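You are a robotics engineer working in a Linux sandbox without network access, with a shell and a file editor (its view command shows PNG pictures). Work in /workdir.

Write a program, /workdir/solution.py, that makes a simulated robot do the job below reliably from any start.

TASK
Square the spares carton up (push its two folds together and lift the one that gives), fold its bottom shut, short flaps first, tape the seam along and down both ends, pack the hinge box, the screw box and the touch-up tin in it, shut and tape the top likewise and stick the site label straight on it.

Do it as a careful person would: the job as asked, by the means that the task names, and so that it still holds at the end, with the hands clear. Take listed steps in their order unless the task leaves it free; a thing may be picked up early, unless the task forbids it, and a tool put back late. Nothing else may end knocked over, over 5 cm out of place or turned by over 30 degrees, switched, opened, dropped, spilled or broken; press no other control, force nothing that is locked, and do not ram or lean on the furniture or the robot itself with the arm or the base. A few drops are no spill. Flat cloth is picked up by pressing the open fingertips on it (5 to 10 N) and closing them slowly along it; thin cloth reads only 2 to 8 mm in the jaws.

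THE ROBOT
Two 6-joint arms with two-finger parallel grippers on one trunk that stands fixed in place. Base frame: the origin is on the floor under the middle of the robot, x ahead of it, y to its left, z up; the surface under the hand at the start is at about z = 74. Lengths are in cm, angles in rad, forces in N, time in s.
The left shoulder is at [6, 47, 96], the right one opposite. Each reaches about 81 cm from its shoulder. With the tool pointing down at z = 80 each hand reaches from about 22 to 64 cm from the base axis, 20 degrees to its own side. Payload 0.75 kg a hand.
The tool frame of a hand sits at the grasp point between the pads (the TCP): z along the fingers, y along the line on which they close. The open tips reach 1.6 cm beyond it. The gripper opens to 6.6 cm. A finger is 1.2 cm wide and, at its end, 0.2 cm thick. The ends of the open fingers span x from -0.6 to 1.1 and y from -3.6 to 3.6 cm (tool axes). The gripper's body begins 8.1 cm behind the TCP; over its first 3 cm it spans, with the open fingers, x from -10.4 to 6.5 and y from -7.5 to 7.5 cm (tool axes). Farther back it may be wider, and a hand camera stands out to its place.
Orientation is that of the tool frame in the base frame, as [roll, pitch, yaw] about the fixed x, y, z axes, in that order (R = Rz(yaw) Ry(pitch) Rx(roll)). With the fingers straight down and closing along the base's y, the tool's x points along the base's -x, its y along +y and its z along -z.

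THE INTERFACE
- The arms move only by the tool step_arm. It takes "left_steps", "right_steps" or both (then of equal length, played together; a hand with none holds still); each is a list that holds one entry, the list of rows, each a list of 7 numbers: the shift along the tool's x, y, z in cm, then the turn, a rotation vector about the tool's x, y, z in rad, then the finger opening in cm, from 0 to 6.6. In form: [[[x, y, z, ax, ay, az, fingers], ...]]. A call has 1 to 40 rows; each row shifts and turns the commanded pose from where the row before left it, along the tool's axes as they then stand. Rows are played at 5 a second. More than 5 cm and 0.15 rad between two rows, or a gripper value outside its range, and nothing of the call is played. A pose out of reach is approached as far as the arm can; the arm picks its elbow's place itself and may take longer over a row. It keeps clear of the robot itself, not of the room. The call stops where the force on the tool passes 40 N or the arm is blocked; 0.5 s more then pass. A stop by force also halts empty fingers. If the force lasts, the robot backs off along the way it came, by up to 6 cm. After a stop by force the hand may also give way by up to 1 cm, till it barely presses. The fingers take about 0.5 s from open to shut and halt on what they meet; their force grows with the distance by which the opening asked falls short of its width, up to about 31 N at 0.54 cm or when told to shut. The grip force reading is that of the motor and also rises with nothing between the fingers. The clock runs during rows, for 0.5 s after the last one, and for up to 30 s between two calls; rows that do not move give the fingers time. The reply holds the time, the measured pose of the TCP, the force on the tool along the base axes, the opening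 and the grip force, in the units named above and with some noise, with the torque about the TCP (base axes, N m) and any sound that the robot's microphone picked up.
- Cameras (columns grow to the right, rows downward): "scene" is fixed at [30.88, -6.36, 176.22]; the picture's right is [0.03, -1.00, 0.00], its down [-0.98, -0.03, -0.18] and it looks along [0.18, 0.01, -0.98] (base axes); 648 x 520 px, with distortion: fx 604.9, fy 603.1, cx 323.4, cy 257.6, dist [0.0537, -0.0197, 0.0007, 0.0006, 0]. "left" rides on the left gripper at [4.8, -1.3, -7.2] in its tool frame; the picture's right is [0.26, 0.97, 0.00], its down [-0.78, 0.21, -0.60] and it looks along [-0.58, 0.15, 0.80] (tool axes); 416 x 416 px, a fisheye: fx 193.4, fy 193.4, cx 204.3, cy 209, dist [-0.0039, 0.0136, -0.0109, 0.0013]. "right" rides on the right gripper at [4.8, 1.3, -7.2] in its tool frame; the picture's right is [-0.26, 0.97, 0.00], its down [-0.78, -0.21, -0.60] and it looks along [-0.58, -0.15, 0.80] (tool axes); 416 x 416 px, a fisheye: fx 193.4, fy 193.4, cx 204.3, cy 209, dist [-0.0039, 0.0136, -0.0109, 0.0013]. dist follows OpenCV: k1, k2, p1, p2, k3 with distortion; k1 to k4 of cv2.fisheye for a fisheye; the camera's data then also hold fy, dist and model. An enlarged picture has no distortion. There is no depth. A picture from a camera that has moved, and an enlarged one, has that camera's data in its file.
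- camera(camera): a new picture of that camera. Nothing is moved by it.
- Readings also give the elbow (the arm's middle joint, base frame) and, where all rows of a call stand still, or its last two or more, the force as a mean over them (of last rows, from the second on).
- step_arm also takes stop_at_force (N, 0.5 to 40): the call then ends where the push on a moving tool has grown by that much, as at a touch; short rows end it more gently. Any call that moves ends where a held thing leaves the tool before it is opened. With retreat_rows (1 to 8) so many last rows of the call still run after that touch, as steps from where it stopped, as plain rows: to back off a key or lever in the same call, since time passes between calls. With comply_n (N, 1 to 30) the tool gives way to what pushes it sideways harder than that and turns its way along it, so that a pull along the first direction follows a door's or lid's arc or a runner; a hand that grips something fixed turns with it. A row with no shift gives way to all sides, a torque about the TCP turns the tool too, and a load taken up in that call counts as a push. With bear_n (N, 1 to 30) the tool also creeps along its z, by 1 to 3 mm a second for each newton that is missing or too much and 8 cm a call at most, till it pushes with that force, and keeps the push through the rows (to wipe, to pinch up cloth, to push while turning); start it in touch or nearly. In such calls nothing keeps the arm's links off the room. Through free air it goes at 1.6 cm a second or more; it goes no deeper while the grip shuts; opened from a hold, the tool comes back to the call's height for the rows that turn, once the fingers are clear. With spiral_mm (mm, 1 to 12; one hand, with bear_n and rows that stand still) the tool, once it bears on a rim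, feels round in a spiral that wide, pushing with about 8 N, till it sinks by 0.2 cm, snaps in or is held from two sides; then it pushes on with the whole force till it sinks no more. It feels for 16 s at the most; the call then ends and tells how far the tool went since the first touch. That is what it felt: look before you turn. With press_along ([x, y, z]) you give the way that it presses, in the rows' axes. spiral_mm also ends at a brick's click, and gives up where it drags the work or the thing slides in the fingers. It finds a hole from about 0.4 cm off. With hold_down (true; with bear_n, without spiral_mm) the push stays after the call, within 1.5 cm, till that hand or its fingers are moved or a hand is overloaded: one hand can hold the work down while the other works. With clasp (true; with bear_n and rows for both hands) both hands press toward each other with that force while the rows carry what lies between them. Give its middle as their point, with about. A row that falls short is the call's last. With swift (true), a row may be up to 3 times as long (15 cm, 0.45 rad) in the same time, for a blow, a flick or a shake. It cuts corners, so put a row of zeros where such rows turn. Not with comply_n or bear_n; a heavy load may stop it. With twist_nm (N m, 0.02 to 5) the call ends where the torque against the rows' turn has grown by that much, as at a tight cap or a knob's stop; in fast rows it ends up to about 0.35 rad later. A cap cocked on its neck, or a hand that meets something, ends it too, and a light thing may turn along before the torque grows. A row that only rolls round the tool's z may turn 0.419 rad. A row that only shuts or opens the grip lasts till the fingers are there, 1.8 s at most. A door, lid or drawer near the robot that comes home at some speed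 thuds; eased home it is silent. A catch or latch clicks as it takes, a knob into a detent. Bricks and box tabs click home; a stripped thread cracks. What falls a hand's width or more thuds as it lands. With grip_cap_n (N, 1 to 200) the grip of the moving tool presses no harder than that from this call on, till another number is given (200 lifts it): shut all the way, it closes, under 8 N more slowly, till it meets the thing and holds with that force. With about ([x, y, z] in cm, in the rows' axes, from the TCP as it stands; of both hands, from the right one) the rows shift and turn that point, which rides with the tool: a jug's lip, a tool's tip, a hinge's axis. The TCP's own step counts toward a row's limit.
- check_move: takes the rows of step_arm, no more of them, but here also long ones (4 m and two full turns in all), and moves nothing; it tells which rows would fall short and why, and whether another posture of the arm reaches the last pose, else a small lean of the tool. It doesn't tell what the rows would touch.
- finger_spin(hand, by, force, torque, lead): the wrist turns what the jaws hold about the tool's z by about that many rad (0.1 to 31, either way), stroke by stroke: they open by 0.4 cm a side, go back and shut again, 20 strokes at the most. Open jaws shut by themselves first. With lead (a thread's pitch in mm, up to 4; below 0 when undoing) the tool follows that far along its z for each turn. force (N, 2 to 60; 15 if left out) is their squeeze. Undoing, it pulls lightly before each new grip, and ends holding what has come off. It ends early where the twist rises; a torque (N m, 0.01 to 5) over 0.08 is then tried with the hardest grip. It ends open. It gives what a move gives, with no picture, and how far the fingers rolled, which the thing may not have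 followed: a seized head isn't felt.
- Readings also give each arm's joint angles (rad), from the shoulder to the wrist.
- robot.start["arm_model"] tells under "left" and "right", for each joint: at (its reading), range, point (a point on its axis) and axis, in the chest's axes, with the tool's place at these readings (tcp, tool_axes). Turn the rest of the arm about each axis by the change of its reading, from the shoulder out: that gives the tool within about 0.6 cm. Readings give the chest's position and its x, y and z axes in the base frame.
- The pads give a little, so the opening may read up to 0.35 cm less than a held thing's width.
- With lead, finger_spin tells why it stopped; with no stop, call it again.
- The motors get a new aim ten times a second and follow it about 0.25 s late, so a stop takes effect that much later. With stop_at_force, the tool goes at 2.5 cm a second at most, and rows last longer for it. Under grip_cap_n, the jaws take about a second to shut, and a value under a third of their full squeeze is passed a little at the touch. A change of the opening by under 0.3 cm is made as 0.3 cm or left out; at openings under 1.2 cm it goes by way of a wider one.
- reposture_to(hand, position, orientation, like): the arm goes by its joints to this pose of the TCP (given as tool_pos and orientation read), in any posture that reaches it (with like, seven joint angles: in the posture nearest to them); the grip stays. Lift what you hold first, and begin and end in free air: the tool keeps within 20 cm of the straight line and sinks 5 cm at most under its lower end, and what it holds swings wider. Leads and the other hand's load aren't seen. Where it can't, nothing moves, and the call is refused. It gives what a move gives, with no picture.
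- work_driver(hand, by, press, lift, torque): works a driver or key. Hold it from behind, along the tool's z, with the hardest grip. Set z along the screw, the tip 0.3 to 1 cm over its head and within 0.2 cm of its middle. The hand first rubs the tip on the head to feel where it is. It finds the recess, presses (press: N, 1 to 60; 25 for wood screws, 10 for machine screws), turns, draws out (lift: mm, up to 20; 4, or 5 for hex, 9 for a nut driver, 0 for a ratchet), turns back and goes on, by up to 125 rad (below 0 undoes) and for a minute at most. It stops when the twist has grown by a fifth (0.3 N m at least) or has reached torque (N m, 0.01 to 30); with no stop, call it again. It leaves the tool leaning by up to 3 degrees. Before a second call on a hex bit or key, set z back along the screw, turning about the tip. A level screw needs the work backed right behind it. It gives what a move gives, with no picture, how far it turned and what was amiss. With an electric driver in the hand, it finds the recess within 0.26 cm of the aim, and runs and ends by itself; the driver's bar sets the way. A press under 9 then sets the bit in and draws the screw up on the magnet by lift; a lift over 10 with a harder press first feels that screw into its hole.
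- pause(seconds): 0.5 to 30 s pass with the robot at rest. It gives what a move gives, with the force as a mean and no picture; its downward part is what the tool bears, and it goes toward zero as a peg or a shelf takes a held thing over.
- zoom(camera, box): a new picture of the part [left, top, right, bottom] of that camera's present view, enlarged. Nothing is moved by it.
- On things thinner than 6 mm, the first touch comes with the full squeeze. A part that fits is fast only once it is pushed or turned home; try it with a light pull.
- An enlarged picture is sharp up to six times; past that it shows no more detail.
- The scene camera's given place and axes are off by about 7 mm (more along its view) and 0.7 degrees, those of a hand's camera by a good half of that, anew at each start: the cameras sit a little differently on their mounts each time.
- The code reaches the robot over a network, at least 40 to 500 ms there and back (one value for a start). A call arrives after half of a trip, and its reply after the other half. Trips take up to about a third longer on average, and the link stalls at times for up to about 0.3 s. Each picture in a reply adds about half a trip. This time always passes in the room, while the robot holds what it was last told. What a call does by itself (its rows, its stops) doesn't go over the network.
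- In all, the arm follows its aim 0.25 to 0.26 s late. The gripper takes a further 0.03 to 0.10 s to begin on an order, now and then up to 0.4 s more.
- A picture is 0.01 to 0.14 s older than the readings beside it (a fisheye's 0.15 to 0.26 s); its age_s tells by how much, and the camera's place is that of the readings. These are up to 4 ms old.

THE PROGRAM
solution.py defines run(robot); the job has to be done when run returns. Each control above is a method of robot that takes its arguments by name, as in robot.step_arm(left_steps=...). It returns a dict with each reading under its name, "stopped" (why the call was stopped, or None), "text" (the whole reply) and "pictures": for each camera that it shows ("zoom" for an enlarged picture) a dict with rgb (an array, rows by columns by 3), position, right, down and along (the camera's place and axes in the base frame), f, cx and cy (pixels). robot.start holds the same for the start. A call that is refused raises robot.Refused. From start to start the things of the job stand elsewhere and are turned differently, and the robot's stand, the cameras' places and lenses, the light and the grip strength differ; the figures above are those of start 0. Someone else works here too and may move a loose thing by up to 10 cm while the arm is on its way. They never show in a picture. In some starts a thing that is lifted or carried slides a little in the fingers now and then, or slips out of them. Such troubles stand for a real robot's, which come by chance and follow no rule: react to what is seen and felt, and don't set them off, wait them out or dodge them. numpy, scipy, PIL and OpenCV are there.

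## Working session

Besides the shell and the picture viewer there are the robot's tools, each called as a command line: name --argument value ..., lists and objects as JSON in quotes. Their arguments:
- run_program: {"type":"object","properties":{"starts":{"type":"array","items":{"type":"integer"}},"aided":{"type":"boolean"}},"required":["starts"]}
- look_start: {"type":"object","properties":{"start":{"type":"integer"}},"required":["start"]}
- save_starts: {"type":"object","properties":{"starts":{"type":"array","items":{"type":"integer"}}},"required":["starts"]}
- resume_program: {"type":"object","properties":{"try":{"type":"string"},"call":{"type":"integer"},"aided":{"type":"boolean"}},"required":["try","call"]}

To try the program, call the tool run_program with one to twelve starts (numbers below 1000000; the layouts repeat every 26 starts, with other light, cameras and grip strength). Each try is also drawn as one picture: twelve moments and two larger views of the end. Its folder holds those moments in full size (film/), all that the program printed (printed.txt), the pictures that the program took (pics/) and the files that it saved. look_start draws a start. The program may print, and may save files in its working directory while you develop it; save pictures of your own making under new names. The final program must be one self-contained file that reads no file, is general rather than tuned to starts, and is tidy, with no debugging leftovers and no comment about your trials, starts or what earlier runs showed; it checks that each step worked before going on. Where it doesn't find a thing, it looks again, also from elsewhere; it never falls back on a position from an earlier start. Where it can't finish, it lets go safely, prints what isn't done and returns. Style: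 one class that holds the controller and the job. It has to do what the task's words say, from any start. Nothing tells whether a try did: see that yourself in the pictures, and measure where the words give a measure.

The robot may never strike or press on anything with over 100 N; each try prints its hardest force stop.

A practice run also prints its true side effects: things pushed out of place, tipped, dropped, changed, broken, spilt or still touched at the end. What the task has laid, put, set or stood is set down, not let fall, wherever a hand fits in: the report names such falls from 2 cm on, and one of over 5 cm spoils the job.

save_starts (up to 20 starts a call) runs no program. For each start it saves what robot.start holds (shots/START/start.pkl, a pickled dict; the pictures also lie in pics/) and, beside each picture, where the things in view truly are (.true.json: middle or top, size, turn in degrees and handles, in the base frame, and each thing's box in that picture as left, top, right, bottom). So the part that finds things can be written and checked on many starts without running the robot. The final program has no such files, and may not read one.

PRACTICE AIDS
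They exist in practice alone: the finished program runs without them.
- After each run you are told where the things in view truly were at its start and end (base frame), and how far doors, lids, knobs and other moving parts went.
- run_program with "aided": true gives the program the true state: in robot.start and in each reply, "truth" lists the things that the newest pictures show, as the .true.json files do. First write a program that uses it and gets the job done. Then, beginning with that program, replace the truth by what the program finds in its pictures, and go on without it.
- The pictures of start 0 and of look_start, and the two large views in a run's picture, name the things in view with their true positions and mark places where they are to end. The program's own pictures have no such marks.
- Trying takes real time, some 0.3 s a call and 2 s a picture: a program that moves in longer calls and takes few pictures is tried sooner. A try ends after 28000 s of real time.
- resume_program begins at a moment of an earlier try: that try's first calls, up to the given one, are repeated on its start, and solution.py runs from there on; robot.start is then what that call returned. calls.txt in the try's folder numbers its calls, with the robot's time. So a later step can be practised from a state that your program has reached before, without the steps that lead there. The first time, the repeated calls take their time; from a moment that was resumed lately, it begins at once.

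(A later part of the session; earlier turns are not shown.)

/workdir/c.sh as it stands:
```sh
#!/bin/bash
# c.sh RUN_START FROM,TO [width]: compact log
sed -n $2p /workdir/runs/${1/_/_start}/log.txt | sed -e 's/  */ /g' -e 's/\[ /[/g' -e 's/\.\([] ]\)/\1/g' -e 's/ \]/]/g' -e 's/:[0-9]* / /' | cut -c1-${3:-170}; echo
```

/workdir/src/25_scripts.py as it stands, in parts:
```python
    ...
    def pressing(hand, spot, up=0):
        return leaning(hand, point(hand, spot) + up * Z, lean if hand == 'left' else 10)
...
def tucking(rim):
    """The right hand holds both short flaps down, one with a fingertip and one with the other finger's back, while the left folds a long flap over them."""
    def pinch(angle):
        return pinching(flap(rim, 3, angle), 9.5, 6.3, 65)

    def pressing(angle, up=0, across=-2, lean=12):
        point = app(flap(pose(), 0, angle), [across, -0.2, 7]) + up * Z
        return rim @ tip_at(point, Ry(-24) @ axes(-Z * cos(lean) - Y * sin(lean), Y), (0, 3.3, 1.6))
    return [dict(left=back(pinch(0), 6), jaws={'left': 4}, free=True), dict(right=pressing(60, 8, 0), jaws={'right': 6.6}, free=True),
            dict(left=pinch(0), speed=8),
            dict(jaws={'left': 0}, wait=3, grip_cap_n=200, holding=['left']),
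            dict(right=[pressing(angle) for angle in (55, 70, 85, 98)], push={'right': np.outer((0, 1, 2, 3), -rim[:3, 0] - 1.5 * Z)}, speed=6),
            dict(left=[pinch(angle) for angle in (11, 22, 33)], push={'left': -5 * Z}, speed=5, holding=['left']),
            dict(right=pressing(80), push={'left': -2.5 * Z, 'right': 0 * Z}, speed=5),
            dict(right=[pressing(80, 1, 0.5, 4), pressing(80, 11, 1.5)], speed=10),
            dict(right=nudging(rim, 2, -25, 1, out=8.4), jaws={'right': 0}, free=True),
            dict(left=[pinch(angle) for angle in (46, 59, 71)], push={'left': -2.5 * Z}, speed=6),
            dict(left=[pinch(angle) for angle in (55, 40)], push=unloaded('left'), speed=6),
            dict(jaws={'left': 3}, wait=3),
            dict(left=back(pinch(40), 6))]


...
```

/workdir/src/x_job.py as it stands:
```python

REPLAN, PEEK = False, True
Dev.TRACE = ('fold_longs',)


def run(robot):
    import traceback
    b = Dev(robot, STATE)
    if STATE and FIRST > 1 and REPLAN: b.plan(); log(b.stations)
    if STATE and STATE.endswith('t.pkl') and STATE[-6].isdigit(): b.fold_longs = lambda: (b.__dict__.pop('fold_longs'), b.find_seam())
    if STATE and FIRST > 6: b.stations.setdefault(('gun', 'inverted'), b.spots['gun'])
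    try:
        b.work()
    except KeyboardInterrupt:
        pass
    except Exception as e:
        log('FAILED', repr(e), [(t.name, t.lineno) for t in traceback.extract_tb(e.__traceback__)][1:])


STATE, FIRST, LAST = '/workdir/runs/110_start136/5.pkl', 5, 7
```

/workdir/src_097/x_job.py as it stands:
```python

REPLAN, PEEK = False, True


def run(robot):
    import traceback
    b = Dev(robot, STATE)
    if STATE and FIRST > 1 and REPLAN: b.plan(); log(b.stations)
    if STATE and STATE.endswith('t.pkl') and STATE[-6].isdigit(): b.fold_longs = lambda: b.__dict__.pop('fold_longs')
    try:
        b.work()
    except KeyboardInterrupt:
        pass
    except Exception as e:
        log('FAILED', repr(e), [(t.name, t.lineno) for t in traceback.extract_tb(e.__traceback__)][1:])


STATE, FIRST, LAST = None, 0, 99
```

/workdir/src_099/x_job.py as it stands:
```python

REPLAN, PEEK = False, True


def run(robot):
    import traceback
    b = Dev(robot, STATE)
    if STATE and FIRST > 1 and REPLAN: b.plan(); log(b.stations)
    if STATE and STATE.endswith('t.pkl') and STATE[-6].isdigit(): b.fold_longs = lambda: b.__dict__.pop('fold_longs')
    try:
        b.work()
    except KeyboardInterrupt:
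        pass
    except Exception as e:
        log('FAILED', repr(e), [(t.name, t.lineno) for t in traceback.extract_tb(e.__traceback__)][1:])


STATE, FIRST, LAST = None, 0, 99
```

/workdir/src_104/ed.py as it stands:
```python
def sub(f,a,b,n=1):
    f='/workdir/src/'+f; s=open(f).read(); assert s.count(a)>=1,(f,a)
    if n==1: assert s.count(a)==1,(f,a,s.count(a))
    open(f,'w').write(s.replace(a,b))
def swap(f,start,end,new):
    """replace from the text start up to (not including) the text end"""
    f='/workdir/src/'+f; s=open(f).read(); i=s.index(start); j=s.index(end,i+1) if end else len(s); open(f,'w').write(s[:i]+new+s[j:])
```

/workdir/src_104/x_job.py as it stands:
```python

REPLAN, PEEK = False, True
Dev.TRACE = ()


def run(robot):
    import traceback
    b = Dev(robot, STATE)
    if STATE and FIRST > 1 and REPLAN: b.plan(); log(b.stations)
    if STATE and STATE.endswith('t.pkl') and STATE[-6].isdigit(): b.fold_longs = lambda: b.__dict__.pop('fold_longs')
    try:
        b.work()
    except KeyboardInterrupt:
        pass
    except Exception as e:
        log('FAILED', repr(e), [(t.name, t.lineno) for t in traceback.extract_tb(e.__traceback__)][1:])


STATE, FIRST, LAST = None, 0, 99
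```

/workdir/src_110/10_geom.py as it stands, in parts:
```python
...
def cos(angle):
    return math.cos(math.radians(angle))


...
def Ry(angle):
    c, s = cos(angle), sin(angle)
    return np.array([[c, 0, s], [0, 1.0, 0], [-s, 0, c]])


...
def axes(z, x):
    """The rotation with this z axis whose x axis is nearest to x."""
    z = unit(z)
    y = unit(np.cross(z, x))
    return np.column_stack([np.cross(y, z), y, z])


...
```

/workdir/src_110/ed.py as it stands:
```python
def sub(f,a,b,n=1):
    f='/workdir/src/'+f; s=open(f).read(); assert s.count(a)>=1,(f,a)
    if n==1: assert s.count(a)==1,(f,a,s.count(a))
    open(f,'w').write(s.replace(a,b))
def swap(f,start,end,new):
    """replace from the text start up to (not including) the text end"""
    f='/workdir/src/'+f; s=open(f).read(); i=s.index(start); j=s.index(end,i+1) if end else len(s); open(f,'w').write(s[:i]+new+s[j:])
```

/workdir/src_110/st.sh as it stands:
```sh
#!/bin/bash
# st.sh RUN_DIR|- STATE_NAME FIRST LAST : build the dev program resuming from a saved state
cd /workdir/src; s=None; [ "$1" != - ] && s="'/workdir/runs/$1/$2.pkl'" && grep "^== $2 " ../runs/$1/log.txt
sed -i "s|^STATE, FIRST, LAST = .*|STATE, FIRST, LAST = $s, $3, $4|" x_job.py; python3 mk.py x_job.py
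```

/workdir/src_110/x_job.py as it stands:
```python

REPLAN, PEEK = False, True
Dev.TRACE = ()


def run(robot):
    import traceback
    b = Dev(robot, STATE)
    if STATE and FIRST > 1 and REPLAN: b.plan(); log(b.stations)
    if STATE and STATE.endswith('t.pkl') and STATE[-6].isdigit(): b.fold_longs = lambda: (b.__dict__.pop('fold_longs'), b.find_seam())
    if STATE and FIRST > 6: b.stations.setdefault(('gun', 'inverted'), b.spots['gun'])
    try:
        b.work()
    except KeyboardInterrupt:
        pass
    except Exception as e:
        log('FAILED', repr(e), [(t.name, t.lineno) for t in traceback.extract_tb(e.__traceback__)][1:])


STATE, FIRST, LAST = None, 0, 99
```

resume_program --try "110_start136" --call 144 --aided true

```text
start 136: the program ran to its end; ended at 626 s after 150 calls; force stops 0; side effects: site tape gun is still touched; picture: runs/112_start136/film.png
truly, at the start (base frame, cm): spares carton middle [39.3, -18.7, 74.2], turned -63.0 degrees; hinge box middle [47.2, 8.5, 75.8], turned 71.0 degrees; spares carton inside top [35.3, -20.7, 82.8], turned -63.0 degrees; screw box middle [38.0, 4.7, 75.9], turned 178.0 degrees; touch-up tin middle [33.2, 17.1, 76.0], turned 60.0 degrees; site label middle [60.2, 9.5, 81.5], turned -90.0 degrees; spares carton back wall middle [47.0, -33.9, 75.2], turned to 178.0 degrees (shut 90.0, open 0.0); spares carton back top flap middle [55.3, -29.6, 75.2], turned to 0.0 degrees (shut 90.0, open 0.0); spares carton back bottom flap middle [38.6, -38.1, 75.2], turned to 0.0 degrees (shut 90.0, open 0.0); spares carton front top flap middle [47.6, -14.5, 74.2], turned to 0.0 degrees (shut 90.0, open 0.0); spares carton front bottom flap middle [30.9, -23.0, 74.2], turned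 to 0.0 degrees (shut 90.0, open 0.0); spares carton left wall middle [37.7, -15.6, 74.9], turned to 2.0 degrees (shut 90.0, open 0.0); spares carton left top flap middle [45.7, -11.5, 74.9], turned to 0.0 degrees (shut 90.0, open 0.0); spares carton left bottom flap middle [29.7, -19.7, 74.9], turned to 0.0 degrees (shut 90.0, open 0.0); red tape gun middle [42.5, -60.5, 76.9], turned 6.0 degrees; label feeder middle [62.8, 9.5, 77.7], turned -90.0 degrees
truly, at the end (base frame, cm): spares carton middle [33.7, -18.6, 87.6], turned -32.0 degrees; hinge box middle [55.9, 24.9, 75.8], turned 0.0 degrees; spares carton inside top [38.3, -11.3, 92.1], turned -32.0 degrees; screw box middle [35.8, 27.8, 75.9], turned -91.0 degrees; site label middle [60.2, 9.5, 81.5], turned -90.0 degrees; red tape gun middle [19.7, 0.0, 115.8], turned -37.0 degrees; spares carton back bottom flap middle [40.1, -7.2, 92.7], turned to 90.3 degrees (shut 90.0, open 0.0); spares carton left bottom flap middle [31.5, -6.8, 92.3], turned to 90.0 degrees (shut 90.0, open 0.0); spares carton back wall middle [42.4, -3.6, 87.6], turned to 87.9 degrees (shut 90.0, open 0.0); spares carton front bottom flap middle [36.0, -15.0, 92.7], turned to 90.2 degrees (shut 90.0, open 0.0); spares carton left wall middle [27.7, -4.6, 87.6], turned to 92.1 degrees (shut 90.0, open 0.0); spares carton right bottom flap middle [44.6, -15.4, 92.3], turned to 90.0 degrees (shut 90.0, open 0.0); spares carton right wall middle [48.3, -17.6, 87.6], turned to 92.1 degrees (shut 90.0, open 0.0); spares carton left top flap middle [27.8, -4.7, 78.7], turned to 1.3 degrees (shut 90.0, open 0.0); spares carton front top flap middle [33.7, -18.6, 78.3], turned to -0.2 degrees (shut 90.0, open 0.0); label feeder middle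 [62.8, 9.5, 77.7], turned -90.0 degrees
truly, parts that move: spares carton back wall turns from 90 (shut) to 0 (open) degrees: 178 at the start, 45 to 178 on the way, 87.9 at the end; spares carton back top flap turns from 90 (shut) to 0 (open) degrees: 0 at the start, 0 to 5.5 on the way, 0.7 at the end; spares carton back bottom flap turns from 90 (shut) to 0 (open) degrees: 0 at the start, -1.5 to 90.3 on the way, 90.3 at the end; spares carton front top flap turns from 90 (shut) to 0 (open) degrees: 0 at the start, -2.4 to 5.5 on the way, -0.2 at the end; spares carton front bottom flap turns from 90 (shut) to 0 (open) degrees: 0 at the start, -2.1 to 90.3 on the way, 90.2 at the end; spares carton left wall turns from 90 (shut) to 0 (open) degrees: 2 at the start, 2 to 135 on the way, 92.1 at the end; spares carton left top flap turns from 90 (shut) to 0 (open) degrees: 0 at the start, 0 to 1.4 on the way, 1.3 at the end; spares carton left bottom flap turns from 90 (shut) to 0 (open) degrees: 0 at the start, -18 to 137.2 on the way, 90 at the end
```

```bash
cd /workdir; grep -n "" runs/112_start136/log.txt | sed -n 1,62p | cut -c1-190
```

```text
1:#### 5 fold_shorts t=328 cpu=1 mem=96
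2:[145] carry:1908 L p[ 49.6   2.8 103.3] e[ 0.2  0.  -0.2] F[-7.  4. -1.] w4.03
3:[146] carry:1908 R p[ 31.6 -10.  105.1] e[-0.2  0.3 -0.1] F[-5. -5. -3.] w4.03
4:  find inverted  share [0.77 0.77] [40.8 -5.4 90.3 88.5 -5.5  4.4 -1.6  4.8] true [40.  -5.7 89.  89.2 -6.1 -5.3  0.6  1.2]
5:[150] carry:1908 L p[49.4 -1.4 99.3] e[ 0.1  0.1 -0. ] F[-7.  6. -0.] w4.03 R p[32.  -9.3 99.2] e[ 0.2 -0.  -0.1] F[ 0. -0.  2.] w4.03
6:[151] carry:1908 L p[49.4 -1.5 99.3] e[ 0.1 -0.  -0. ] F[-7.  7.  0.] w0.25 R p[31.9 -9.2 99.1] e[ 0.1 -0.  -0.2] F[1. 0. 1.] w0.25
7:[152] carry:1908 L p[49.4 -1.5 99.3] e[ 0.1 -0.  -0. ] F[-8.  7. -1.] w0.25 R p[31.9 -9.2 99.1] e[ 0.1 -0.  -0.2] F[1. 1. 2.] w0.25
8:[153] carry:1908 L p[ 47.5  -0.8 100.4] e[ 0.   0.  -0.1] F[10. -7.  0.] w0.25 R p[ 30.2  -8.9 100.4] e[ 0.1  0.  -0.1] F[ 6.  7. -1.] w0.25
9:[154] carry:1908 L p[47.4 -0.9 99.4] e[-0.1 -0.  -0. ] F[ 1. -0.  1.] w0.25 R p[30.1 -9.  99.4] e[ 0.  -0.1 -0. ] F[-0. -0.  2.] w0.25
10:[155] carry:1908 L p[47.4 -0.9 99.3] e[-0.1 -0.  -0.1] F[-4.  4. -1.] w3.53 R p[30.  -9.  99.4] e[-0. -0. -0.] F[-1. -0.  1.] w3.53
11:[156] carry:1908 L p[ 47.6   3.5 103.6] e[0.2 0.1 0.1] F[ 8. -6.  1.] w3.53 R p[ 30.1 -10.2 105.3] e[ 0.1 -0.2  0.1] F[ 0.  0. -3.] w3.53
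12:[157] review:1879 L p[ 31.1  41.7 110.9] e[-0.3  0.2 -0.2] F[3. 0. 2.] w3.53
13:[158] review:1879 R p[ 30.7 -41.7 111. ] e[-0.  -0.4 -0.2] F[4. 1. 2.] w3.53
14:  find inverted  share [0.65 0.66] [38.9 -5.1 89.7 87.6 -3.  -2.9 -1.9  0.9] true [38.2 -5.2 89.  86.8 -5.4 -5.3 -0.6 -0.5]
15:[161] fold_shorts:1915 L p[ 38.9   8.4 106.8] e[-0.2 -0.3  0.1] F[-5.  6. -4.] w4.03
16:[162] fold_shorts:1915 R p[ 38.8 -18.7 106.7] e[-0.   0.3 -0.1] F[-5. -4. -2.] w4.03
17:  find inverted  share [0.56 0.56] [39.1 -5.2 91.1 86.  -4.3 -4.  -2.2  2.6] true [38.2 -5.2 89.  86.8 -5.4 -5.3 -0.6 -0.5]
18:[166] fold_shorts:1915 L p[40.   1.  90.4] e[0.3 0.3 0.5] F[  4. -12.   4.] w3.91 R p[ 40.1 -11.3  90.5] e[ 0.1 -0.3  0.6] F[ 4. 10.  8.] w3.88
19:[167] fold_shorts:1915 L p[39.1  0.6 99.2] e[0.4 0.1 0.2] F[ 1. -3. -2.] w4.03 R p[ 39.4 -11.   99.2] e[ 0.2 -0.2  0.2] F[ 0.  1. -3.] w4.03
20:[168] fold_shorts:1915 L p[ 39.1   2.7 106.1] e[0.3 0.2 0.3] F[ 1. -2. -1.] w4.03 R p[ 39.3 -12.9 105.9] e[ 0.2 -0.1  0.1] F[ 0.  1. -4.] w4.03
21:[169] review:1879 L p[ 31.6  41.6 110.9] e[ 0.2  0.2 -0.2] F[ 3. -1.  3.] w4.03
22:[170] review:1879 R p[ 30.6 -41.5 111.2] e[-0.1 -0.1  0. ] F[5. 1. 3.] w4.03
23:  find inverted  share [0.84] [39.4 -5.  90.  88.3 72.  78.6 -1.4 -0.8] true [38.9 -5.1 90.  87.6 73.8 74.  -1.5 -1.4]
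24:  confirm lit card 999999
25:       T bbf=-1 fbf=-2 lbf=74 rbf=74 rtf=-1 lw=88 rw=88 | spares [30.2, -5.0, 87.6] y-90.0 t90 | inside [38.9, -5.1, 92.1] y-90.0 tNone
26:== 6 call 172 t 383
27:#### 6 shut t=383 cpu=4 mem=143
28:[173] carry:1908 L p[ 47.9   2.2 104. ] e[-0.2 -0.3 -0.2] F[-8.  6. -2.] w4.03
29:[174] carry:1908 R p[ 30.8  -9.9 105. ] e[ 0.1  0.2 -0.2] F[-5. -5. -3.] w4.03
30:  find inverted  share [0.86] [39.7 -4.9 90.4 87.7 72.9 74.4 -2.4  0.4] true [38.9 -5.1 90.  87.6 73.8 74.  -1.5 -1.4]
31:[178] carry:1908 L p[48.3 -0.8 99.4] e[0.1 0.2 0.1] F[-8.  7. -3.] w4.03 R p[30.8 -9.2 99.3] e[ 0.1 -0.2 -0. ] F[ 0. -0.  3.] w4.03
32:[179] carry:1908 L p[48.3 -1.  99.3] e[0.2 0.  0. ] F[-1.  2.  2.] w0.25 R p[30.9 -9.1 99.1] e[ 0.1 -0.1 -0.2] F[2. 2. 4.] w0.25
33:[180] carry:1908 L p[48.3 -1.  99.3] e[0.2 0.  0. ] F[-2.  3.  1.] w0.25 R p[30.9 -9.1 99.1] e[ 0.1 -0.1 -0.2] F[3. 1. 3.] w0.25
34:[181] carry:1908 L p[ 39.1  -1.4 100.5] e[-0.2  0.1  0. ] F[-4.  7. -2.] w0.25 R p[ 36.9 -20.7 100.6] e[ 0.1 -0.2  0.1] F[-6. -3. -3.] w0.22
35:[182] carry:1908 L p[39.  -1.5 99.4] e[-0.2  0.  -0. ] F[-1. -1.  3.] w0.25 R p[ 36.9 -20.7  99.4] e[ 0.1 -0.2  0. ] F[-0.  1.  3.] w0.22
36:[183] carry:1908 L p[39.  -1.5 99.3] e[-0.2  0.  -0.1] F[-1.  0.  2.] w3.53 R p[ 37.  -20.7  99.4] e[ 0.2 -0.2  0. ] F[1. 0. 2.] w3.53
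37:[184] carry:1908 L p[ 36.3   0.5 104.4] e[-0.   0.2  0.2] F[ 3. -7.  1.] w3.53 R p[ 37.8 -21.3 104.9] e[ 0.1 -0.3 -0.3] F[-4. -2. -3.] w3.53
38:[185] review:1879 L p[ 31.2  41.5 111.1] e[-0.2  0.1 -0. ] F[ 4. -2.  2.] w3.53
39:[186] review:1879 R p[ 30.7 -41.6 111.2] e[ 0.  -0.2  0. ] F[4. 0. 3.] w3.53
40:  find inverted  share [0.88] [ 37.8 -11.2 148.1  87.8  77.2  73.   -2.2   2.6] true [ 36.8 -11.6 148.   88.4  73.6  73.8  -0.7   0.3]
41:[189] fold_longs:1925 L p[ 29.8   4.2 101.3] e[ 0.1  0.  -0.3] F[-1.  0.  3.] w4.03
42:       T bbf=0 fbf=-1 lbf=74 rbf=74 btf=1 ftf=1 ltf=1 bw=92 lw=88 rw=88 | spares [32.1, -18.9, 87.6] y-32.0 t90 | inside [36.8, -11.6, 92.1] y-32.0 tNone
43:[191] fold_longs:1925 R p[ 35.2  -9.9 104. ] e[-0.2  0.2 -0.1] F[-5. -4. -2.] w6.6
44:       T bbf=0 fbf=-1 lbf=74 rbf=74 btf=1 ftf=1 ltf=1 bw=92 lw=88 rw=88 | spares [32.1, -18.9, 87.6] y-32.0 t90 | inside [36.8, -11.6, 92.1] y-32.0 tNone
45:  find inverted  share [0.88] [ 37.8 -11.1 148.9  87.2  72.   73.5  -2.    2.2] true [ 36.8 -11.6 148.   88.4  73.6  73.8  -0.7   0.3]
46:[196] fold_longs:1925 L p[34.6  1.4 99.2] e[0.3 0.2 0.1] F[-2.  4.  1.] w4.03
47:       T bbf=0 fbf=-1 lbf=74 rbf=74 btf=1 ftf=1 ltf=1 bw=92 lw=88 rw=88 | spares [32.1, -18.9, 87.6] y-32.0 t90 | inside [36.8, -11.6, 92.1] y-32.0 tNone
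48:[198] fold_longs:1925 L p[34.6  1.3 99.3] e[0.3 0.  0.2] F[-2.  5.  0.] w0.25
49:       T bbf=-0 fbf=-1 lbf=74 rbf=74 btf=1 ftf=1 ltf=1 bw=92 lw=88 rw=88 | spares [31.9, -18.5, 87.7] y-33.0 t90 | inside [36.6, -11.2, 92.1] y-33.0 tNone
50:[200] fold_longs:1925 R p[37.6 -9.2 91.7] e[ 0.3 -0.3 -0.1] F[-1.  1.  7.] w6.6
51:       T bbf=-0 fbf=-1 lbf=100 rbf=98 btf=1 ftf=1 ltf=1 bw=88 lw=92 rw=92 | spares [33.6, -19.1, 87.6] y-32.0 t90 | inside [38.1, -11.8, 92.1] y-32.0 tNone
52:[202] fold_longs:1925 L p[33.1 -1.5 98.4] e[0.6 0.2 0.3] F[0. 1. 8.] w0.25
53:       T bbf=30 fbf=-1 lbf=102 rbf=100 btf=1 ftf=1 ltf=1 bw=88 lw=92 rw=92 | spares [33.7, -19.2, 87.6] y-31.0 t90 | inside [38.2, -11.8, 92.1] y-31.0 tNone
54:[204] fold_longs:1925 L p[33.  -1.5 98.4] e[0.6 0.2 0.3] F[0. 5. 5.] w0.25 R p[37.4 -9.2 94. ] e[ 0.2 -0.3  0.1] F[-1.  1. -4.] w6.6
55:       T bbf=30 fbf=-1 lbf=88 rbf=82 btf=1 ftf=1 ltf=1 bw=88 lw=92 rw=92 | spares [33.7, -19.2, 87.7] y-31.0 t90 | inside [38.2, -11.7, 92.1] y-31.0 tNone
56:[206] fold_longs:1925 R p[ 35.4 -12.1 105.1] e[-0.  -0.2  0.2] F[ 2.  2. -2.] w6.6
57:       T bbf=30 fbf=-1 lbf=88 rbf=82 btf=1 ftf=1 ltf=1 bw=88 lw=92 rw=92 | spares [33.7, -19.1, 87.7] y-31.0 t90 | inside [38.2, -11.7, 92.1] y-31.0 tNone
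58:[208] fold_longs:1925 R p[ 31.2 -24.1 101.5] e[ 0.1 -0.3 -0.1] F[4. 1. 2.] w0.0
59:       T bbf=30 fbf=-1 lbf=88 rbf=82 btf=1 ftf=1 ltf=1 bw=88 lw=92 rw=92 | spares [33.7, -19.1, 87.7] y-31.0 t90 | inside [38.2, -11.7, 92.1] y-31.0 tNone
60:[210] fold_longs:1925 L p[31.6 -3.8 95.1] e[ 0.4 -0.   0.3] F[-0.  5.  5.] w0.25
61:       T bbf=69 fbf=-1 lbf=89 rbf=88 btf=1 ftf=1 ltf=1 bw=88 lw=92 rw=92 | spares [33.6, -19.1, 87.7] y-32.0 t90 | inside [38.1, -11.8, 92.1] y-32.0 tNone
62:[212] fold_longs:1925 L p[32.5 -2.1 97.9] e[0.4 0.1 0.3] F[ 1. -6. -1.] w0.25
```

```bash
cd /workdir/src; cat > /tmp/e.py <<'EOF'
from ed import *
sub('25_scripts.py','''[pressing(angle) for angle in (55, 70, 85, 98)], push={'right': np.outer((0, 1, 2, 3), -rim[:3, 0] - 1.5 * Z)}, speed=6),''',
'''[pressing(angle) for angle in (55, 72, 90, 98)], push={'right': np.outer((0, 0, 2, 5), -Z)}, speed=6),''')
sub('25_scripts.py','''Ry(-24) @ axes(-Z * cos(lean)''','''Ry(-np.interp(angle, (90, 98), (10, 26))) @ axes(-Z * cos(lean)''')
sub('25_scripts.py','''dict(right=pressing(80), push={'left': -2.5 * Z, 'right': 0 * Z}, speed=5),''','''dict(right=[pressing(90), pressing(80)], push={'left': -2.5 * Z, 'right': 0 * Z}, speed=8),''')
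EOF
PYTHONPATH=. python3 /tmp/e.py; ./st.sh 112_start136 6 6 7
```

```text
== 6 call 172 t 383
```

resume_program --try "112_start136" --call 172 --aided true

```text
start 136: the program ran to its end; ended at 646 s after 130 calls; force stops 0; side effects: site tape gun is still touched; picture: runs/113_start136/film.png
truly, at the start (base frame, cm): spares carton middle [39.3, -18.7, 74.2], turned -63.0 degrees; hinge box middle [47.2, 8.5, 75.8], turned 71.0 degrees; spares carton inside top [35.3, -20.7, 82.8], turned -63.0 degrees; screw box middle [38.0, 4.7, 75.9], turned 178.0 degrees; touch-up tin middle [33.2, 17.1, 76.0], turned 60.0 degrees; site label middle [60.2, 9.5, 81.5], turned -90.0 degrees; spares carton back wall middle [47.0, -33.9, 75.2], turned to 178.0 degrees (shut 90.0, open 0.0); spares carton back top flap middle [55.3, -29.6, 75.2], turned to 0.0 degrees (shut 90.0, open 0.0); spares carton back bottom flap middle [38.6, -38.1, 75.2], turned to 0.0 degrees (shut 90.0, open 0.0); spares carton front top flap middle [47.6, -14.5, 74.2], turned to 0.0 degrees (shut 90.0, open 0.0); spares carton front bottom flap middle [30.9, -23.0, 74.2], turned to 0.0 degrees (shut 90.0, open 0.0); spares carton left wall middle [37.7, -15.6, 74.9], turned to 2.0 degrees (shut 90.0, open 0.0); spares carton left top flap middle [45.7, -11.5, 74.9], turned to 0.0 degrees (shut 90.0, open 0.0); spares carton left bottom flap middle [29.7, -19.7, 74.9], turned to 0.0 degrees (shut 90.0, open 0.0); red tape gun middle [42.5, -60.5, 76.9], turned 6.0 degrees; label feeder middle [62.8, 9.5, 77.7], turned -90.0 degrees
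truly, at the end (base frame, cm): spares carton middle [32.6, -18.0, 87.6], turned -32.0 degrees; hinge box middle [55.9, 24.9, 75.8], turned 0.0 degrees; spares carton inside top [37.1, -10.6, 92.1], turned -32.0 degrees; screw box middle [35.8, 27.8, 75.9], turned -91.0 degrees; site label middle [60.2, 9.5, 81.5], turned -90.0 degrees; red tape gun middle [19.0, 0.2, 115.8], turned -36.0 degrees; spares carton back bottom flap middle [39.9, -7.2, 92.7], turned to 90.3 degrees (shut 90.0, open 0.0); spares carton left bottom flap middle [30.6, -6.7, 92.3], turned to 90.0 degrees (shut 90.0, open 0.0); spares carton back wall middle [42.2, -3.5, 87.6], turned to 92.0 degrees (shut 90.0, open 0.0); spares carton front bottom flap middle [34.8, -14.3, 92.7], turned to 90.2 degrees (shut 90.0, open 0.0); spares carton left wall middle [27.0, -4.3, 87.6], turned to 88.0 degrees (shut 90.0, open 0.0); spares carton right bottom flap middle [44.1, -14.8, 92.3], turned to 90.0 degrees (shut 90.0, open 0.0); spares carton right wall middle [47.7, -17.2, 87.6], turned to 88.0 degrees (shut 90.0, open 0.0); spares carton left top flap middle [27.1, -4.4, 78.7], turned to 1.3 degrees (shut 90.0, open 0.0); spares carton front top flap middle [32.5, -18.0, 78.3], turned to -0.5 degrees (shut 90.0, open 0.0); label feeder middle [62.8, 9.5, 77.7], turned -90.0 degrees
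truly, parts that move: spares carton back wall turns from 90 (shut) to 0 (open) degrees: 178 at the start, 90.8 to 178 on the way, 92 at the end; spares carton back top flap turns from 90 (shut) to 0 (open) degrees: 0 at the start, 0 to 5.5 on the way, 0.6 at the end; spares carton back bottom flap turns from 90 (shut) to 0 (open) degrees: 0 at the start, -1.5 to 90.3 on the way, 90.3 at the end; spares carton front top flap turns from 90 (shut) to 0 (open) degrees: 0 at the start, -1.8 to 1.5 on the way, -0.5 at the end; spares carton front bottom flap turns from 90 (shut) to 0 (open) degrees: 0 at the start, -2.1 to 90.3 on the way, 90.2 at the end; spares carton left wall turns from 90 (shut) to 0 (open) degrees: 2 at the start, 2 to 89.2 on the way, 88 at the end; spares carton left top flap turns from 90 (shut) to 0 (open) degrees: 0 at the start, 0 to 1.4 on the way, 1.3 at the end; spares carton left bottom flap turns from 90 (shut) to 0 (open) degrees: 0 at the start, -6.1 to 137.2 on the way, 90 at the end
```

```bash
cd /workdir; grep -n "" runs/113_start136/log.txt | sed -n 19,62p | cut -c1-170 | sed -e 's/btf.*bw/bw/' -e 's/| spares[^|]*//'
```

```text
19:  find inverted  share [0.84] [ 37.8 -11.1 148.8  87.8  71.8  73.8  -1.7  -0.1] true [ 36.8 -11.4 148.   88.5  73.6  73.8  -0.4  -0. ]
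20:[196] fold_longs:1925 L p[34.6  1.5 99.2] e[0.3 0.1 0.1] F[-1.  4.  1.] w4.03
21:       T bbf=-0 fbf=-0 lbf=74 rbf=74 bw=92 lw=88 rw=88 | inside [36.8, -11.4, 92.1] y-32.0 tNone
22:[198] fold_longs:1925 L p[34.7  1.4 99.2] e[0.3 0.1 0.1] F[-2.  3.  0.] w0.25
23:       T bbf=-0 fbf=-0 lbf=74 rbf=74 bw=92 lw=88 rw=88 | inside [36.7, -11.0, 92.1] y-33.0 tNone
24:[200] fold_longs:1925 R p[37.2 -8.6 91.7] e[-0.2  0.2  0.2] F[-7. -4.  7.] w6.6
25:       T bbf=-1 fbf=-0 lbf=99 rbf=100 bw=92 lw=88 rw=88 | inside [37.0, -11.0, 92.1] y-32.0 tNone
26:[202] fold_longs:1925 L p[33.  -1.4 98.3] e[0.5 0.1 0.2] F[-1.  5.  8.] w0.25
27:       T bbf=31 fbf=-0 lbf=101 rbf=102 bw=92 lw=88 rw=88 | inside [37.1, -11.0, 92.1] y-32.0 tNone
28:[204] fold_longs:1925 L p[33.  -1.4 98.3] e[0.4 0.1 0.2] F[-0.  4.  5.] w0.25 R p[37.4 -8.9 94.8] e[ 0.2 -0.2  0. ] F[ 2.  1. -4.] w6.6
29:       T bbf=31 fbf=-0 lbf=82 rbf=88 bw=92 lw=88 rw=88 | inside [37.1, -11.0, 92.1] y-32.0 tNone
30:[206] fold_longs:1925 R p[ 35.5 -12.  105.8] e[ 0.1 -0.4  0. ] F[ 0.  1. -3.] w6.6
31:       T bbf=31 fbf=-0 lbf=82 rbf=88 bw=92 lw=88 rw=88 | inside [37.1, -11.0, 92.1] y-32.0 tNone
32:[208] fold_longs:1925 R p[ 31.4 -24.  101.4] e[ 0.1 -0.3 -0.2] F[5. 2. 2.] w0.0
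33:       T bbf=31 fbf=-0 lbf=82 rbf=88 bw=92 lw=88 rw=88 | inside [37.1, -11.0, 92.1] y-32.0 tNone
34:[210] fold_longs:1925 L p[31.6 -3.8 95.1] e[ 0.4 -0.1  0.2] F[1. 5. 4.] w0.25
35:       T bbf=69 fbf=-0 lbf=88 rbf=89 bw=92 lw=88 rw=88 | inside [37.0, -11.0, 92.1] y-32.0 tNone
36:[212] fold_longs:1925 L p[32.6 -1.9 97.8] e[0.3 0.1 0.2] F[ 1. -7.  0.] w0.25
37:       T bbf=39 fbf=-0 lbf=84 rbf=89 bw=92 lw=88 rw=88 | inside [37.0, -10.8, 92.1] y-31.0 tNone
38:[214] fold_longs:1925 L p[32.6 -1.9 97.8] e[0.3 0.2 0.2] F[ 1. -6. -2.] w3.04
39:       T bbf=34 fbf=-0 lbf=83 rbf=88 bw=92 lw=88 rw=88 | inside [37.0, -10.8, 92.1] y-31.0 tNone
40:[216] fold_longs:1925 L p[26.8 -0.6 99.8] e[0.  0.  0.2] F[ 2. -6. -2.] w3.04
41:       T bbf=34 fbf=-0 lbf=83 rbf=88 bw=92 lw=88 rw=88 | inside [37.0, -10.8, 92.1] y-31.0 tNone
42:  find inverted  share [0.88] [ 38.  -10.6 150.1  87.2  82.7  90.7  -0.5  34.9] true [ 37.  -10.8 149.   87.8  82.6  88.5  -0.4  34. ]
43:[221] fold_longs:1930 L p[43.1 -1.  99.9] e[ 0.2  0.2 -0.2] F[-5.  5. -1.] w0.0
44:       T bbf=34 fbf=-0 lbf=83 rbf=88 bw=92 lw=88 rw=88 | inside [37.0, -10.8, 92.1] y-31.0 tNone
45:[223] fold_longs:1930 R p[ 32.5 -22.7  92.4] e[0.  0.2 0.1] F[1. 0. 3.] w0.0
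46:       T bbf=34 fbf=-0 lbf=83 rbf=88 bw=92 lw=88 rw=88 | inside [37.0, -10.8, 92.1] y-31.0 tNone
47:[225] fold_longs:1930 L p[40.  -7.  95.7] e[0.6 0.1 1.1] F[1. 1. 8.] w0.0 R p[ 33.9 -20.2  92.3] e[-0.  0.  0.] F[-4. -2.  0.] w0.0
48:       T bbf=79 fbf=-0 lbf=89 rbf=90 ftf=1 ltf=1 rtf=-1 bw=92 lw=88 rw=88 | inside [37.0, -11.2, 92.1] y-32.0 tNone
49:[227] fold_longs:1930 L p[39.9 -6.8 94.7] e[0.5 0.3 0.1] F[ 2. -2. 24.] w0.0
50:       T bbf=90 fbf=-0 lbf=90 rbf=90 ftf=-0 ltf=1 rtf=-1 bw=92 lw=88 rw=88 | inside [37.0, -10.9, 92.1] y-32.0 tNone
51:[229] fold_longs:1930 R p[ 34.1 -20.  100.3] e[-0.1 -0.1 -0.1] F[-4. -3. -1.] w0.0
52:       T bbf=90 fbf=1 lbf=90 rbf=90 ftf=-0 ltf=1 rtf=-1 bw=92 lw=88 rw=88 | inside [37.0, -10.9, 92.1] y-32.0 tNone
53:[231] fold_longs:1930 L p[40.  -6.6 94.7] e[0.6 0.5 0.1] F[ 0. -0. 24.] w0.0 R p[ 37.3 -14.5  94.7] e[-0.1 -0.1  0.2] F[ 1.  0. 21.] w0.0
54:       T bbf=90 fbf=90 lbf=90 rbf=90 ftf=-2 ltf=1 rtf=-1 bw=92 lw=88 rw=88 | inside [37.1, -10.7, 92.1] y-32.0 tNone
55:[233] fold_longs:1930 L p[ 41.9  -2.7 100. ] e[0.1 0.3 0.1] F[ 4. -4. -0.] w0.0
56:       T bbf=53 fbf=90 lbf=90 rbf=90 ftf=-2 ltf=1 rtf=-1 bw=92 lw=88 rw=88 | inside [37.1, -10.7, 92.1] y-32.0 tNone
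57:[235] fold_longs:1930 L p[ 34.7  -4.8 100. ] e[-0.1  0.1  0.1] F[-0. -1.  2.] w4.56
58:       T bbf=53 fbf=90 lbf=90 rbf=90 ftf=-2 ltf=1 rtf=-1 bw=92 lw=88 rw=88 | inside [37.1, -10.7, 92.1] y-32.0 tNone
59:[237] fold_longs:1930 L p[33.  -7.6 94.7] e[-0.1  0.2  0. ] F[-3.  5. 17.] w4.56
60:       T bbf=90 fbf=90 lbf=90 rbf=90 ftf=-2 ltf=1 rtf=-1 bw=92 lw=88 rw=88 | inside [37.1, -10.7, 92.1] y-32.0 tNone
61:[239] fold_longs:1930 L p[32.7 -7.8 94.6] e[-0.3 -0.  -0. ] F[-0. -1. 26.] w4.53 R p[ 35.7 -20.   99.9] e[-0.3 -0.1 -0.3] F[ 3.  2. -2.] w0.0
62:       T bbf=90 fbf=90 lbf=90 rbf=90 ftf=1 ltf=1 rtf=-1 bw=92 lw=88 rw=88 | inside [36.9, -11.0, 92.1] y-32.0 tNone
```

```bash
cd /workdir; sed -i "s/^Dev.TRACE = .*/Dev.TRACE = ()/" src/x_job.py; ./c.sh 110_130 392,430 200; echo; ./c.sh 110_134 385,402 200; echo; ./c.sh 110_137 386,404 200
```

```text
[371] put L p[42.3 5.8 77.5] e[0.4 0.2 -0.2] F[-3 4 2] w5.92
[372] put L p[41.5 -0.9 97.2] e[0.2 0.3 0.2] F[-3 5 -2] w5.92
 T bbf=90 fbf=90 lbf=90 rbf=90 btf=-0 ftf=-1 ltf=-0 rtf=-2 bw=92 lw=88 rw=88 | spares [31.1, -1.4, 79.2] y90.0 t90
== 11 call 372 t 896
#### 11 pack_tin t=896 cpu=39 mem=219
[373] pick L p[58.6 39 85.1] e[0 0.4 -0.3] F[0 0 2] w6.6
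[374] pick L p[58.6 38.6 81] e[0 0 0.1] F[0 0 1] w6.6
 find tin share [1] [58.5 38.6 -0.1] true [58.9 38.2 -114]
[376] pick L p[58.5 38.4 80.8] e[-0.1 -0.1 -0.1] F[1 0 2] w6.6
[377] pick L p[58.4 38.4 76.3] e[-0.1 -0.2 -0.1] F[-2 0 3] w6.6
[378] pick L p[58.4 38.5 76.2] e[-0.2 -0 -0.2] F[-3 -0 3] w4.99
[379] pick L p[58.7 38.5 84.8] e[0.2 -0.1 0.4] F[3 -0 -4] w4.99
[380] pack L p[41.5 -1.1 96.8] e[0.1 0 -0.4] F[-3 7 -2] w4.99
 find upright share [0.93] [39.4 -0.8 90.7 91.2 0.4 1.3 0.2 -0.3] true [39.8 -1.8 90 87.9 -0 -1.5 -1 -0.5]
[383] put L p[42 -1.3 79.2] e[0 -0.1 0] F[0 -0 1] w4.99
[384] put L p[42.3 -1.6 78.9] e[0.3 -0.4 1.7] F[-7 12 17] w4.99
[385] put L p[41.2 -1.3 97.6] e[-0.2 -0.1 0.4] F[-5 10 -4] w4.99
TROUBLE the tin did not come down to its place [('pack', 1967), ('put', 1786)]
 T bbf=90 fbf=90 lbf=90 rbf=90 btf=-0 ftf=-1 ltf=-0 rtf=-2 bw=92 lw=88 rw=88 | spares [31.2, -1.5, 79.2] y90.0 t90
[387] let_go L p[41.2 -1.3 97.6] e[-0.2 -0.1 0.4] F[-6 10 -4] w4.99 R p[30.8 -42.3 111.2] e[-0.1 -0.2 -0.2] F[2 -0 -0] w3.54
[388] let_go L p[41.2 -1.3 97.6] e[-0.2 -0.1 0.4] F[-6 11 -3] w4.99 R p[30.8 -42.3 111.2] e[-0.1 -0.2 -0.2] F[1 -1 -0] w4.54
[389] let_go L p[39.8 -1.2 103] e[-0.2 -0 0.1] F[-4 10 -4] w4.99
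[390] put L p[58.3 38.6 83.9] e[0 -0.1 -0.3] F[0 0 3] w4.99
[391] put L p[58.3 38.7 78.1] e[-0 -0 -0.1] F[-0 1 1] w4.99
[392] put L p[58.2 38.6 76.3] e[-0.1 -0.1 -0.1] F[-2 -1 3] w4.99
[393] put L p[58.3 38.7 76.2] e[-0 -0 -0.2] F[-1 -0 2] w6.19
[394] put L p[58.3 38.3 84.4] e[-0 -0.4 0.2] F[2 -1 -5] w6.19
 find tin share [1] [58.3 38.5 0.1] true [58.7 38.2 -113]
[396] let_go L p[31.2 42 110.5] e[-0.2 -0.1 -0.1] F[5 -1 1] w6.19
[397] let_go R p[30.4 -42.4 117.3] e[0 -0.2 -0] F[-2 -1 -5] w4.54
[398] let_go R p[31 -42.3 111.4] e[0.1 -0.2 0] F[4 1 4] w4.54
 identify upright [('upright', np.float64(0.96))] [39.6 -0.9 90.4 91.1 0.5 1.4 -0.1 0.4] true [39.8 -1.5 90 87.9 -0 -1.5 -1 -0.5]
[401] pick L p[58.5 38.2 85.5] e[0.2 -0.3 0.1] F[-6 1 2] w6.58
[402] pick L p[58.2 38.5 80.8] e[-0.1 -0 -0.1] F[1 -0 2] w6.58
 find tin share [1] [58.3 38.6 0.1] true [58.7 38.2 -113]
[404] pick L p[58.2 38.7 80.7] e[-0.1 0.1 -0.2] F[-4 0 2] w6.58
[405] pick L p[58.2 38.6 76.4] e[-0.1 0.1 -0] F[-5 0 2] w6.58
[406] pick L p[58.4 38.7 76.4] e[0.1 0.1 -0] F[-3 -0 6] w4.99
[407] pick L p[58.6 38.7 85] e[0.3 0.1 0.6] F[1 -1 -6] w4.99


#### 10 pack_screw t=762 cpu=35 mem=219
[361] pick L p[34.8 33.5 85.4] e[0.4 0.2 -0] F[1 -1 2] w6.59
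[362] pick L p[34.4 33.3 81] e[0 0 0.1] F[0 0 1] w6.59
 find screw box share [0.41 0.41] [33.7 33.3 -0.3] true [33.7 33.1 0]
[364] pick L p[34.3 33.1 80.9] e[0.1 -0.1 0] F[2 -1 -1] w6.59
[365] pick L p[33.9 33.3 76.2] e[-0.4 0 -0.2] F[-2 2 2] w6.59
[366] pick L p[34 33.4 76.2] e[-0.2 0.1 -0.2] F[-3 2 3] w4.74
[367] pick L p[34.2 33.1 84.4] e[0 -0.2 -0] F[0 0 -6] w4.7
[368] pack L p[41.1 -1.8 96.6] e[-0.3 -0.4 -0.6] F[-6 10 -4] w4.7
 find upright share [0.87] [39.8 -1.5 89.6 91.6 2.6 1.4 -0.8 0.7] true [39.5 -1.7 90 89.2 -0 -0.1 -1.2 -1]
[371] put L p[42.1 5.3 80.3] e[0.2 0 0.6] F[-3 0 10] w4.7
[372] put L p[42.6 5.3 79.1] e[0.8 0 1.4] F[-6 9 16] w5.0
[373] put L p[41.5 -1.3 97] e[0.1 0.2 -0.2] F[-6 10 -4] w5.0
TROUBLE the screw box did not come down to its place [('pack', 1967), ('put', 1786)]
 T bbf=90 fbf=90 lbf=90 rbf=90 btf=-1 ftf=-1 ltf=-0 rtf=-1 bw=91 lw=89 rw=89 | spares [30.9, -1.7, 79.2] y90.0 t90
[375] let_go L p[41.4 -1.3 97] e[0.1 0.1 -0.2] F[-6 10 -5] w5.0 R p[31 -42 110.9] e[-0.2 -0.2 0] F[3 0 2] w3.44
[376] let_go L p[41.4 -1.3 97] e[0.1 0.1 -0.2] F[-6 12 -3] w5.0 R p[31 -41.9 110.9] e[-0.2 -0.2 0] F[3 0 2] w4.44
[377] let_go L p[40.2 -1.2 102.6] e[0.2 0.3 -0.3] F[1 -1 0] w5.0


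[358] pick L p[31.4 23.5 80.8] e[-0.1 0.1 -0.1] F[1 -1 2] w6.6
 find tin FAILED share [0 0] [31.5 23.5 0] true [31.5 23.5 -74]
[360] pick L p[31 41.9 111.1] e[-0 -0.1 -0.1] F[1 -1 -3] w6.6
 find tin share [1] [31.5 23.4 0] true [31.5 23.5 -74]
[363] pick L p[31.7 23.5 85.6] e[0.3 0.1 0.2] F[0 -0 2] w6.6
[364] pick L p[31.5 23.4 80.8] e[0 0 -0.1] F[1 -1 2] w6.6
[365] pick L p[31.1 23.6 76.3] e[-0.4 0.2 -0.1] F[-1 2 2] w6.6
[366] pick L p[31.1 23.5 76.3] e[-0.4 0.1 -0.1] F[-1 4 -0] w5.02
[367] pick L p[31.5 23.3 84.8] e[0 -0.1 0.4] F[-0 0 -4] w5.02
[368] pack L p[41 -1.6 97] e[-0.1 0 -0.3] F[-6 11 -4] w5.02
 find upright share [0.91] [39.4 -1.1 90 91.9 0.9 0.4 -0.5 1.5] true [39.3 -1.5 90 88 -0 -1.5 -0.5 -0.5]
[370] put L p[41.9 -1.7 79.1] e[0.2 -0.1 -0.2] F[1 -1 1] w5.02
[371] put L p[42.1 -1.8 78.7] e[0.4 -0.2 1.4] F[-8 12 17] w5.02
[372] put L p[41.3 -1.6 97.6] e[0.2 -0 0.3] F[-5 11 -3] w5.02
TROUBLE the tin did not come down to its place [('pack', 1967), ('put', 1786)]
 T bbf=90 fbf=90 lbf=90 btf=-0 ftf=-0 ltf=-0 rtf=-2 bw=92 lw=88 rw=88 | spares [30.7, -1.7, 79.2] y90.0 t90 | inside [39.4, -1.7, 74.8] y90.0 tNone
[374] let_go L p[41.3 -1.7 97.6] e[0.2 -0 0.3] F[-7 12 -4] w5.02 R p[31 -52.1 110.8] e[-0.4 -0 -0.1] F[-2 -0 -3] w3.53
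[375] let_go L p[41.3 -1.7 97.6] e[0.2 -0 0.3] F[-6 12 -4] w5.02 R p[31 -52.1 110.8] e[-0.4 -0 -0.2] F[-1 -0 -1] w4.55
[375] let_go L p[41.3 -1.7 97.6] e[0.2 -0 0.3] F[-6 12 -4] w5.02
```

```bash
cd /workdir/src; cat 55_finding.py
```

```text
    # ------------------------------------------------------------ finding the things

    def note(self, name, spot):
        self.spots[name] = np.array(spot, float)
        self.obstacles['carton' if name in CARTON else name] = bulk(name, spot)
        if name in CARTON:
            self.state = name

    def seek(self, name, spot, views, reach=12, search=False):
        """Looks for a thing at a spot, then within reach (cm) of there; gives how well it fits, and where."""
        def fitted(guess):
            spots, shares = self.fit(views, {name: guess}, (2, 1.2, 0.7, 0.4, 0.3))
            return shares[name], spots[name]
        result = (0, None) if search else fitted(spot)
        if result[0] > 0.8:
            return result
        return max(result, fitted(self.match(views, name, spot, reach, TURNS.get(name, range(-24, 25, 6)))[1]), key=lambda pair: pair[0])

    def find(self, name, views, reach=12, search=False):
        share, spot = self.seek(name, self.spots[name], views, reach, search)
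        found = share > (0.4 if self.errors['scene'].any() else 0.2)
        if found:
            self.note(name, spot)
        return found

    def identify(self):
        """Finds the carton, and with that in which of its possible states it is."""
        views, guesses = self.looks(self.state), [(state, self.spots[state]) for state in self.possible or [self.state]]
        guesses += [(state, np.r_[spot[:3], corner]) for state, spot in guesses if state == 'lying' for corner in (20, 45)]
        share, spot, state = max(((*self.seek(*guess, views), guess[0]) for guess in guesses), key=lambda fit: fit[0])
        if self.possible == tuple(RIM):
            shut = self.shows('lit card', app(placed(spot, RIM['inverted']), [(x, y, 0) for x in range(-9, 10) for y in (-5, 0, 5)])) > 0.85
            state = 'inverted' if shut else 'upright'
            share, spot = self.seek(state, np.r_[spot[:3], self.spots[state][3:]], views)
        if share > 0.5:
            self.note(state, spot)
        else:
            self.locate(state)
        self.possible = ()
        return state

    def withdraw(self, *hands):
        for hand in hands or HANDS:
            if np.abs(self.q[hand] - self.rest[hand]).max() > 0.1:
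                self.travel(hand, self.rest[hand], speed=25)

    def resting(self, hand, camera):
        """A posture to wait in, in which the arm hides little of the bench from a camera at this place."""
        bench = grid(np.arange(26, 60, 2), np.arange(-34, 20, 2), TABLE + 8)
        postures = [REST + [turn, lean, -lean, 0, 0, 0] for lean in (0, -0.3) for turn in (0, -0.4, -0.8, 0.3)]
        return min(postures, key=lambda q: hidden(camera, bench, self.balls(hand, q) + [0, 0, 0, 1.5]).mean() + 0.03 * norm(q - REST))

    def above(self, hand, place):
        """The pose from which a hand's camera looks down on a place, past its fingers."""
        way = (place - shoulder(hand)) * [1, 1, 0]
        wrist = shoulder(hand) + np.clip(norm(way) - 4, 24, 45) * unit(way) + 33 * Z
        return back(pose(wrist, axes(place - wrist, -way)), -HAND)

    def locate(self, name, guess=None, reach=12):
        """Finds a thing from where the hands are or, failing that, with a hand's camera over it."""
        if guess is not None:
            self.note(name, guess)
        if not self.find(name, self.looks(name), reach):
            hand = 'left' if self.spots[name][1] > -5 and not self.push['left'].any() or self.load['right']['weight'] else 'right'
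            self.withdraw(hand)
            scene = self.look('scene')
            self.travel(hand, self.above(hand, placed(self.spots[name])[:3, 3]))
            if not self.find(name, [scene, self.look(hand)], 2 * reach):
                raise RuntimeError(f'the {name} {"carton " * (name in CARTON)}is not to be seen')
        return self.spots[name]

    def shows(self, colour, points):
        """The share of this colour at those of the points that the latest views can see; 0.5 if they see none."""
        maps, weights = self.overhead(self.latest, np.array([points]), [colour])
        return np.average(maps[colour], weights=weights.sum(axis=0)) if weights.max() > 1 else 0.5

    def confirm(self, colour, points, complaint):
        if self.shows(colour, points) < 0.35:
            raise RuntimeError(complaint)

    def approach(self, name, script, camera=None):
        """Plays a script's first, free steps, following the thing if it has been moved meanwhile; gives the script as it then stands.

        If a hand's camera is named, the hand closes in by one more step, and the script is aimed by that camera alone.
        """
        for _ in range(4):
            before, steps = self.spots[name], script()
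            hands = [hand for step in steps[:2] for hand in HANDS if step.get('free') and hand in step]
            self.play(steps, 0, len(hands) + bool(camera))
            if self.find(name, [self.look(camera)] if camera else self.looks(name)) and change(self.spots[name], before) < 1.5:
                self.note(name, self.spots[name] if camera else before)
                return script()
            self.withdraw(*hands)
            if change(self.locate(name, before), before) < 1:
                self.play(script(), 0, len(hands))
                return script()
        raise RuntimeError('the work does not keep still')

    def sights(self, hand, target):
        """Postures, as unlike as can be, from which a hand's camera sees the target."""
        found, random = [], np.random.default_rng(0)
        heading, other = math.degrees(math.atan2(*(target - shoulder(hand))[1::-1])), self.balls(OTHER[hand], self.q[OTHER[hand]])
        for _ in range(600):
            wrist = shoulder(hand) + Rz(heading + random.uniform(-35, 35)) @ [random.uniform(28, 56), 0, random.uniform(4, 30)]
            R = axes(target - wrist, -Rz(heading)[:, 0]) @ Rz(random.uniform(-100, 100)) @ Ry(random.uniform(-5, 30)) @ Rx(random.uniform(-25, 25))
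            q, spare = ik(hand, pose(wrist + HAND * R[:, 2], R))
            if spare > 2 and self.room(hand, q) > 0.3 and q[4] > 0.4:
                balls = self.balls(hand, q)
                if min(gap(balls, obstacle) for obstacle in self.obstacles.values()) > 3 and gap_between(balls, other) > 5:
                    found.append(q)
        chosen = [self.q[hand]]
        for _ in range(9):
            chosen.append(max(found, key=lambda q: norm((q - np.array(chosen)) * [2, 2, 2, 1, 1.5, 0.7]).min()))
        for i in range(1, 9):
            chosen[i:] = sorted(chosen[i:], key=lambda q: np.abs(q - chosen[i - 1]).max())
        return chosen[1:]

    def survey(self):
        """Looks at the bench from many sides, to find all things and how far the joints and cameras are off."""
        self.obstacles['unknown'] = block(pose([60, 0, 78]), [200, 200, 12]) + block(pose([80, -15, 90]), [40, 80, 26])
        self.spots = {name: np.array(middle, float) for name, (middle, _) in SEARCH.items()}
        camera = np.array(self.robot.start['pictures']['scene']['position'])
        self.obstacles['camera'] = block(pose(camera), [8, 8, 8])
        self.rest = {hand: self.resting(hand, camera) for hand in HANDS}
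        self.withdraw()
        views = [self.look('scene')]
        if not self.find('flat', views, SEARCH['flat'][1], True):
            self.locate('flat')
        first = self.spots['flat']
        for hand in HANDS:
            for q in self.sights(hand, app(placed(first), [0, -8.5, 1])):
                self.travel(hand, q, speed=25)
                views.append(self.look(hand))
            for x, y in ((42, 22), (50, 32)) if hand == 'left' else ((48, -52),):
                self.travel(hand, pose([x, y, 100], DOWN @ Ry(10)), speed=25)
                views.append(self.look(hand))
            self.withdraw(hand)
        if norm((self.locate('flat') - first) * [1, 1, 0.3]) > 1.2:
            raise RuntimeError('the carton was moved during the survey')
        spots, shares = self.fit(views, {'flat': first}, (5, 4, 3, 2, 1.2, 0.7, 0.4), calibrate=True)
        if shares['flat'] < 0.3:
            raise RuntimeError('the views do not agree')
        self.note('flat', spots['flat'])
        for name in ('label', 'gun', *GOODS):
            if not self.find(name, views, SEARCH[name][1], True):
                self.locate(name, reach=SEARCH[name][1])
        things = {name: self.spots[name] for name in ('flat', 'label', 'gun', *GOODS)}
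        for name, spot in self.fit(views, things, (0.7, 0.4, 0.3), calibrate=True)[0].items():
            self.note(name, spot)
        self.note('leaflet', self.match(views, 'leaflet', self.spots['leaflet'], SEARCH['leaflet'][1], TURNS['leaflet'])[1])
        front = self.table_edge(views, grid(np.arange(39, 19, -0.25), np.arange(-60, 30, 0.5), TABLE), 0.09)[0]
        left = self.table_edge(views, grid(np.arange(front + 2, 72, 0.5), np.arange(24, 50, 0.25), TABLE).swapaxes(0, 1), 0.2)[1]
        self.edges = (front, left)
        del self.obstacles['unknown']
```

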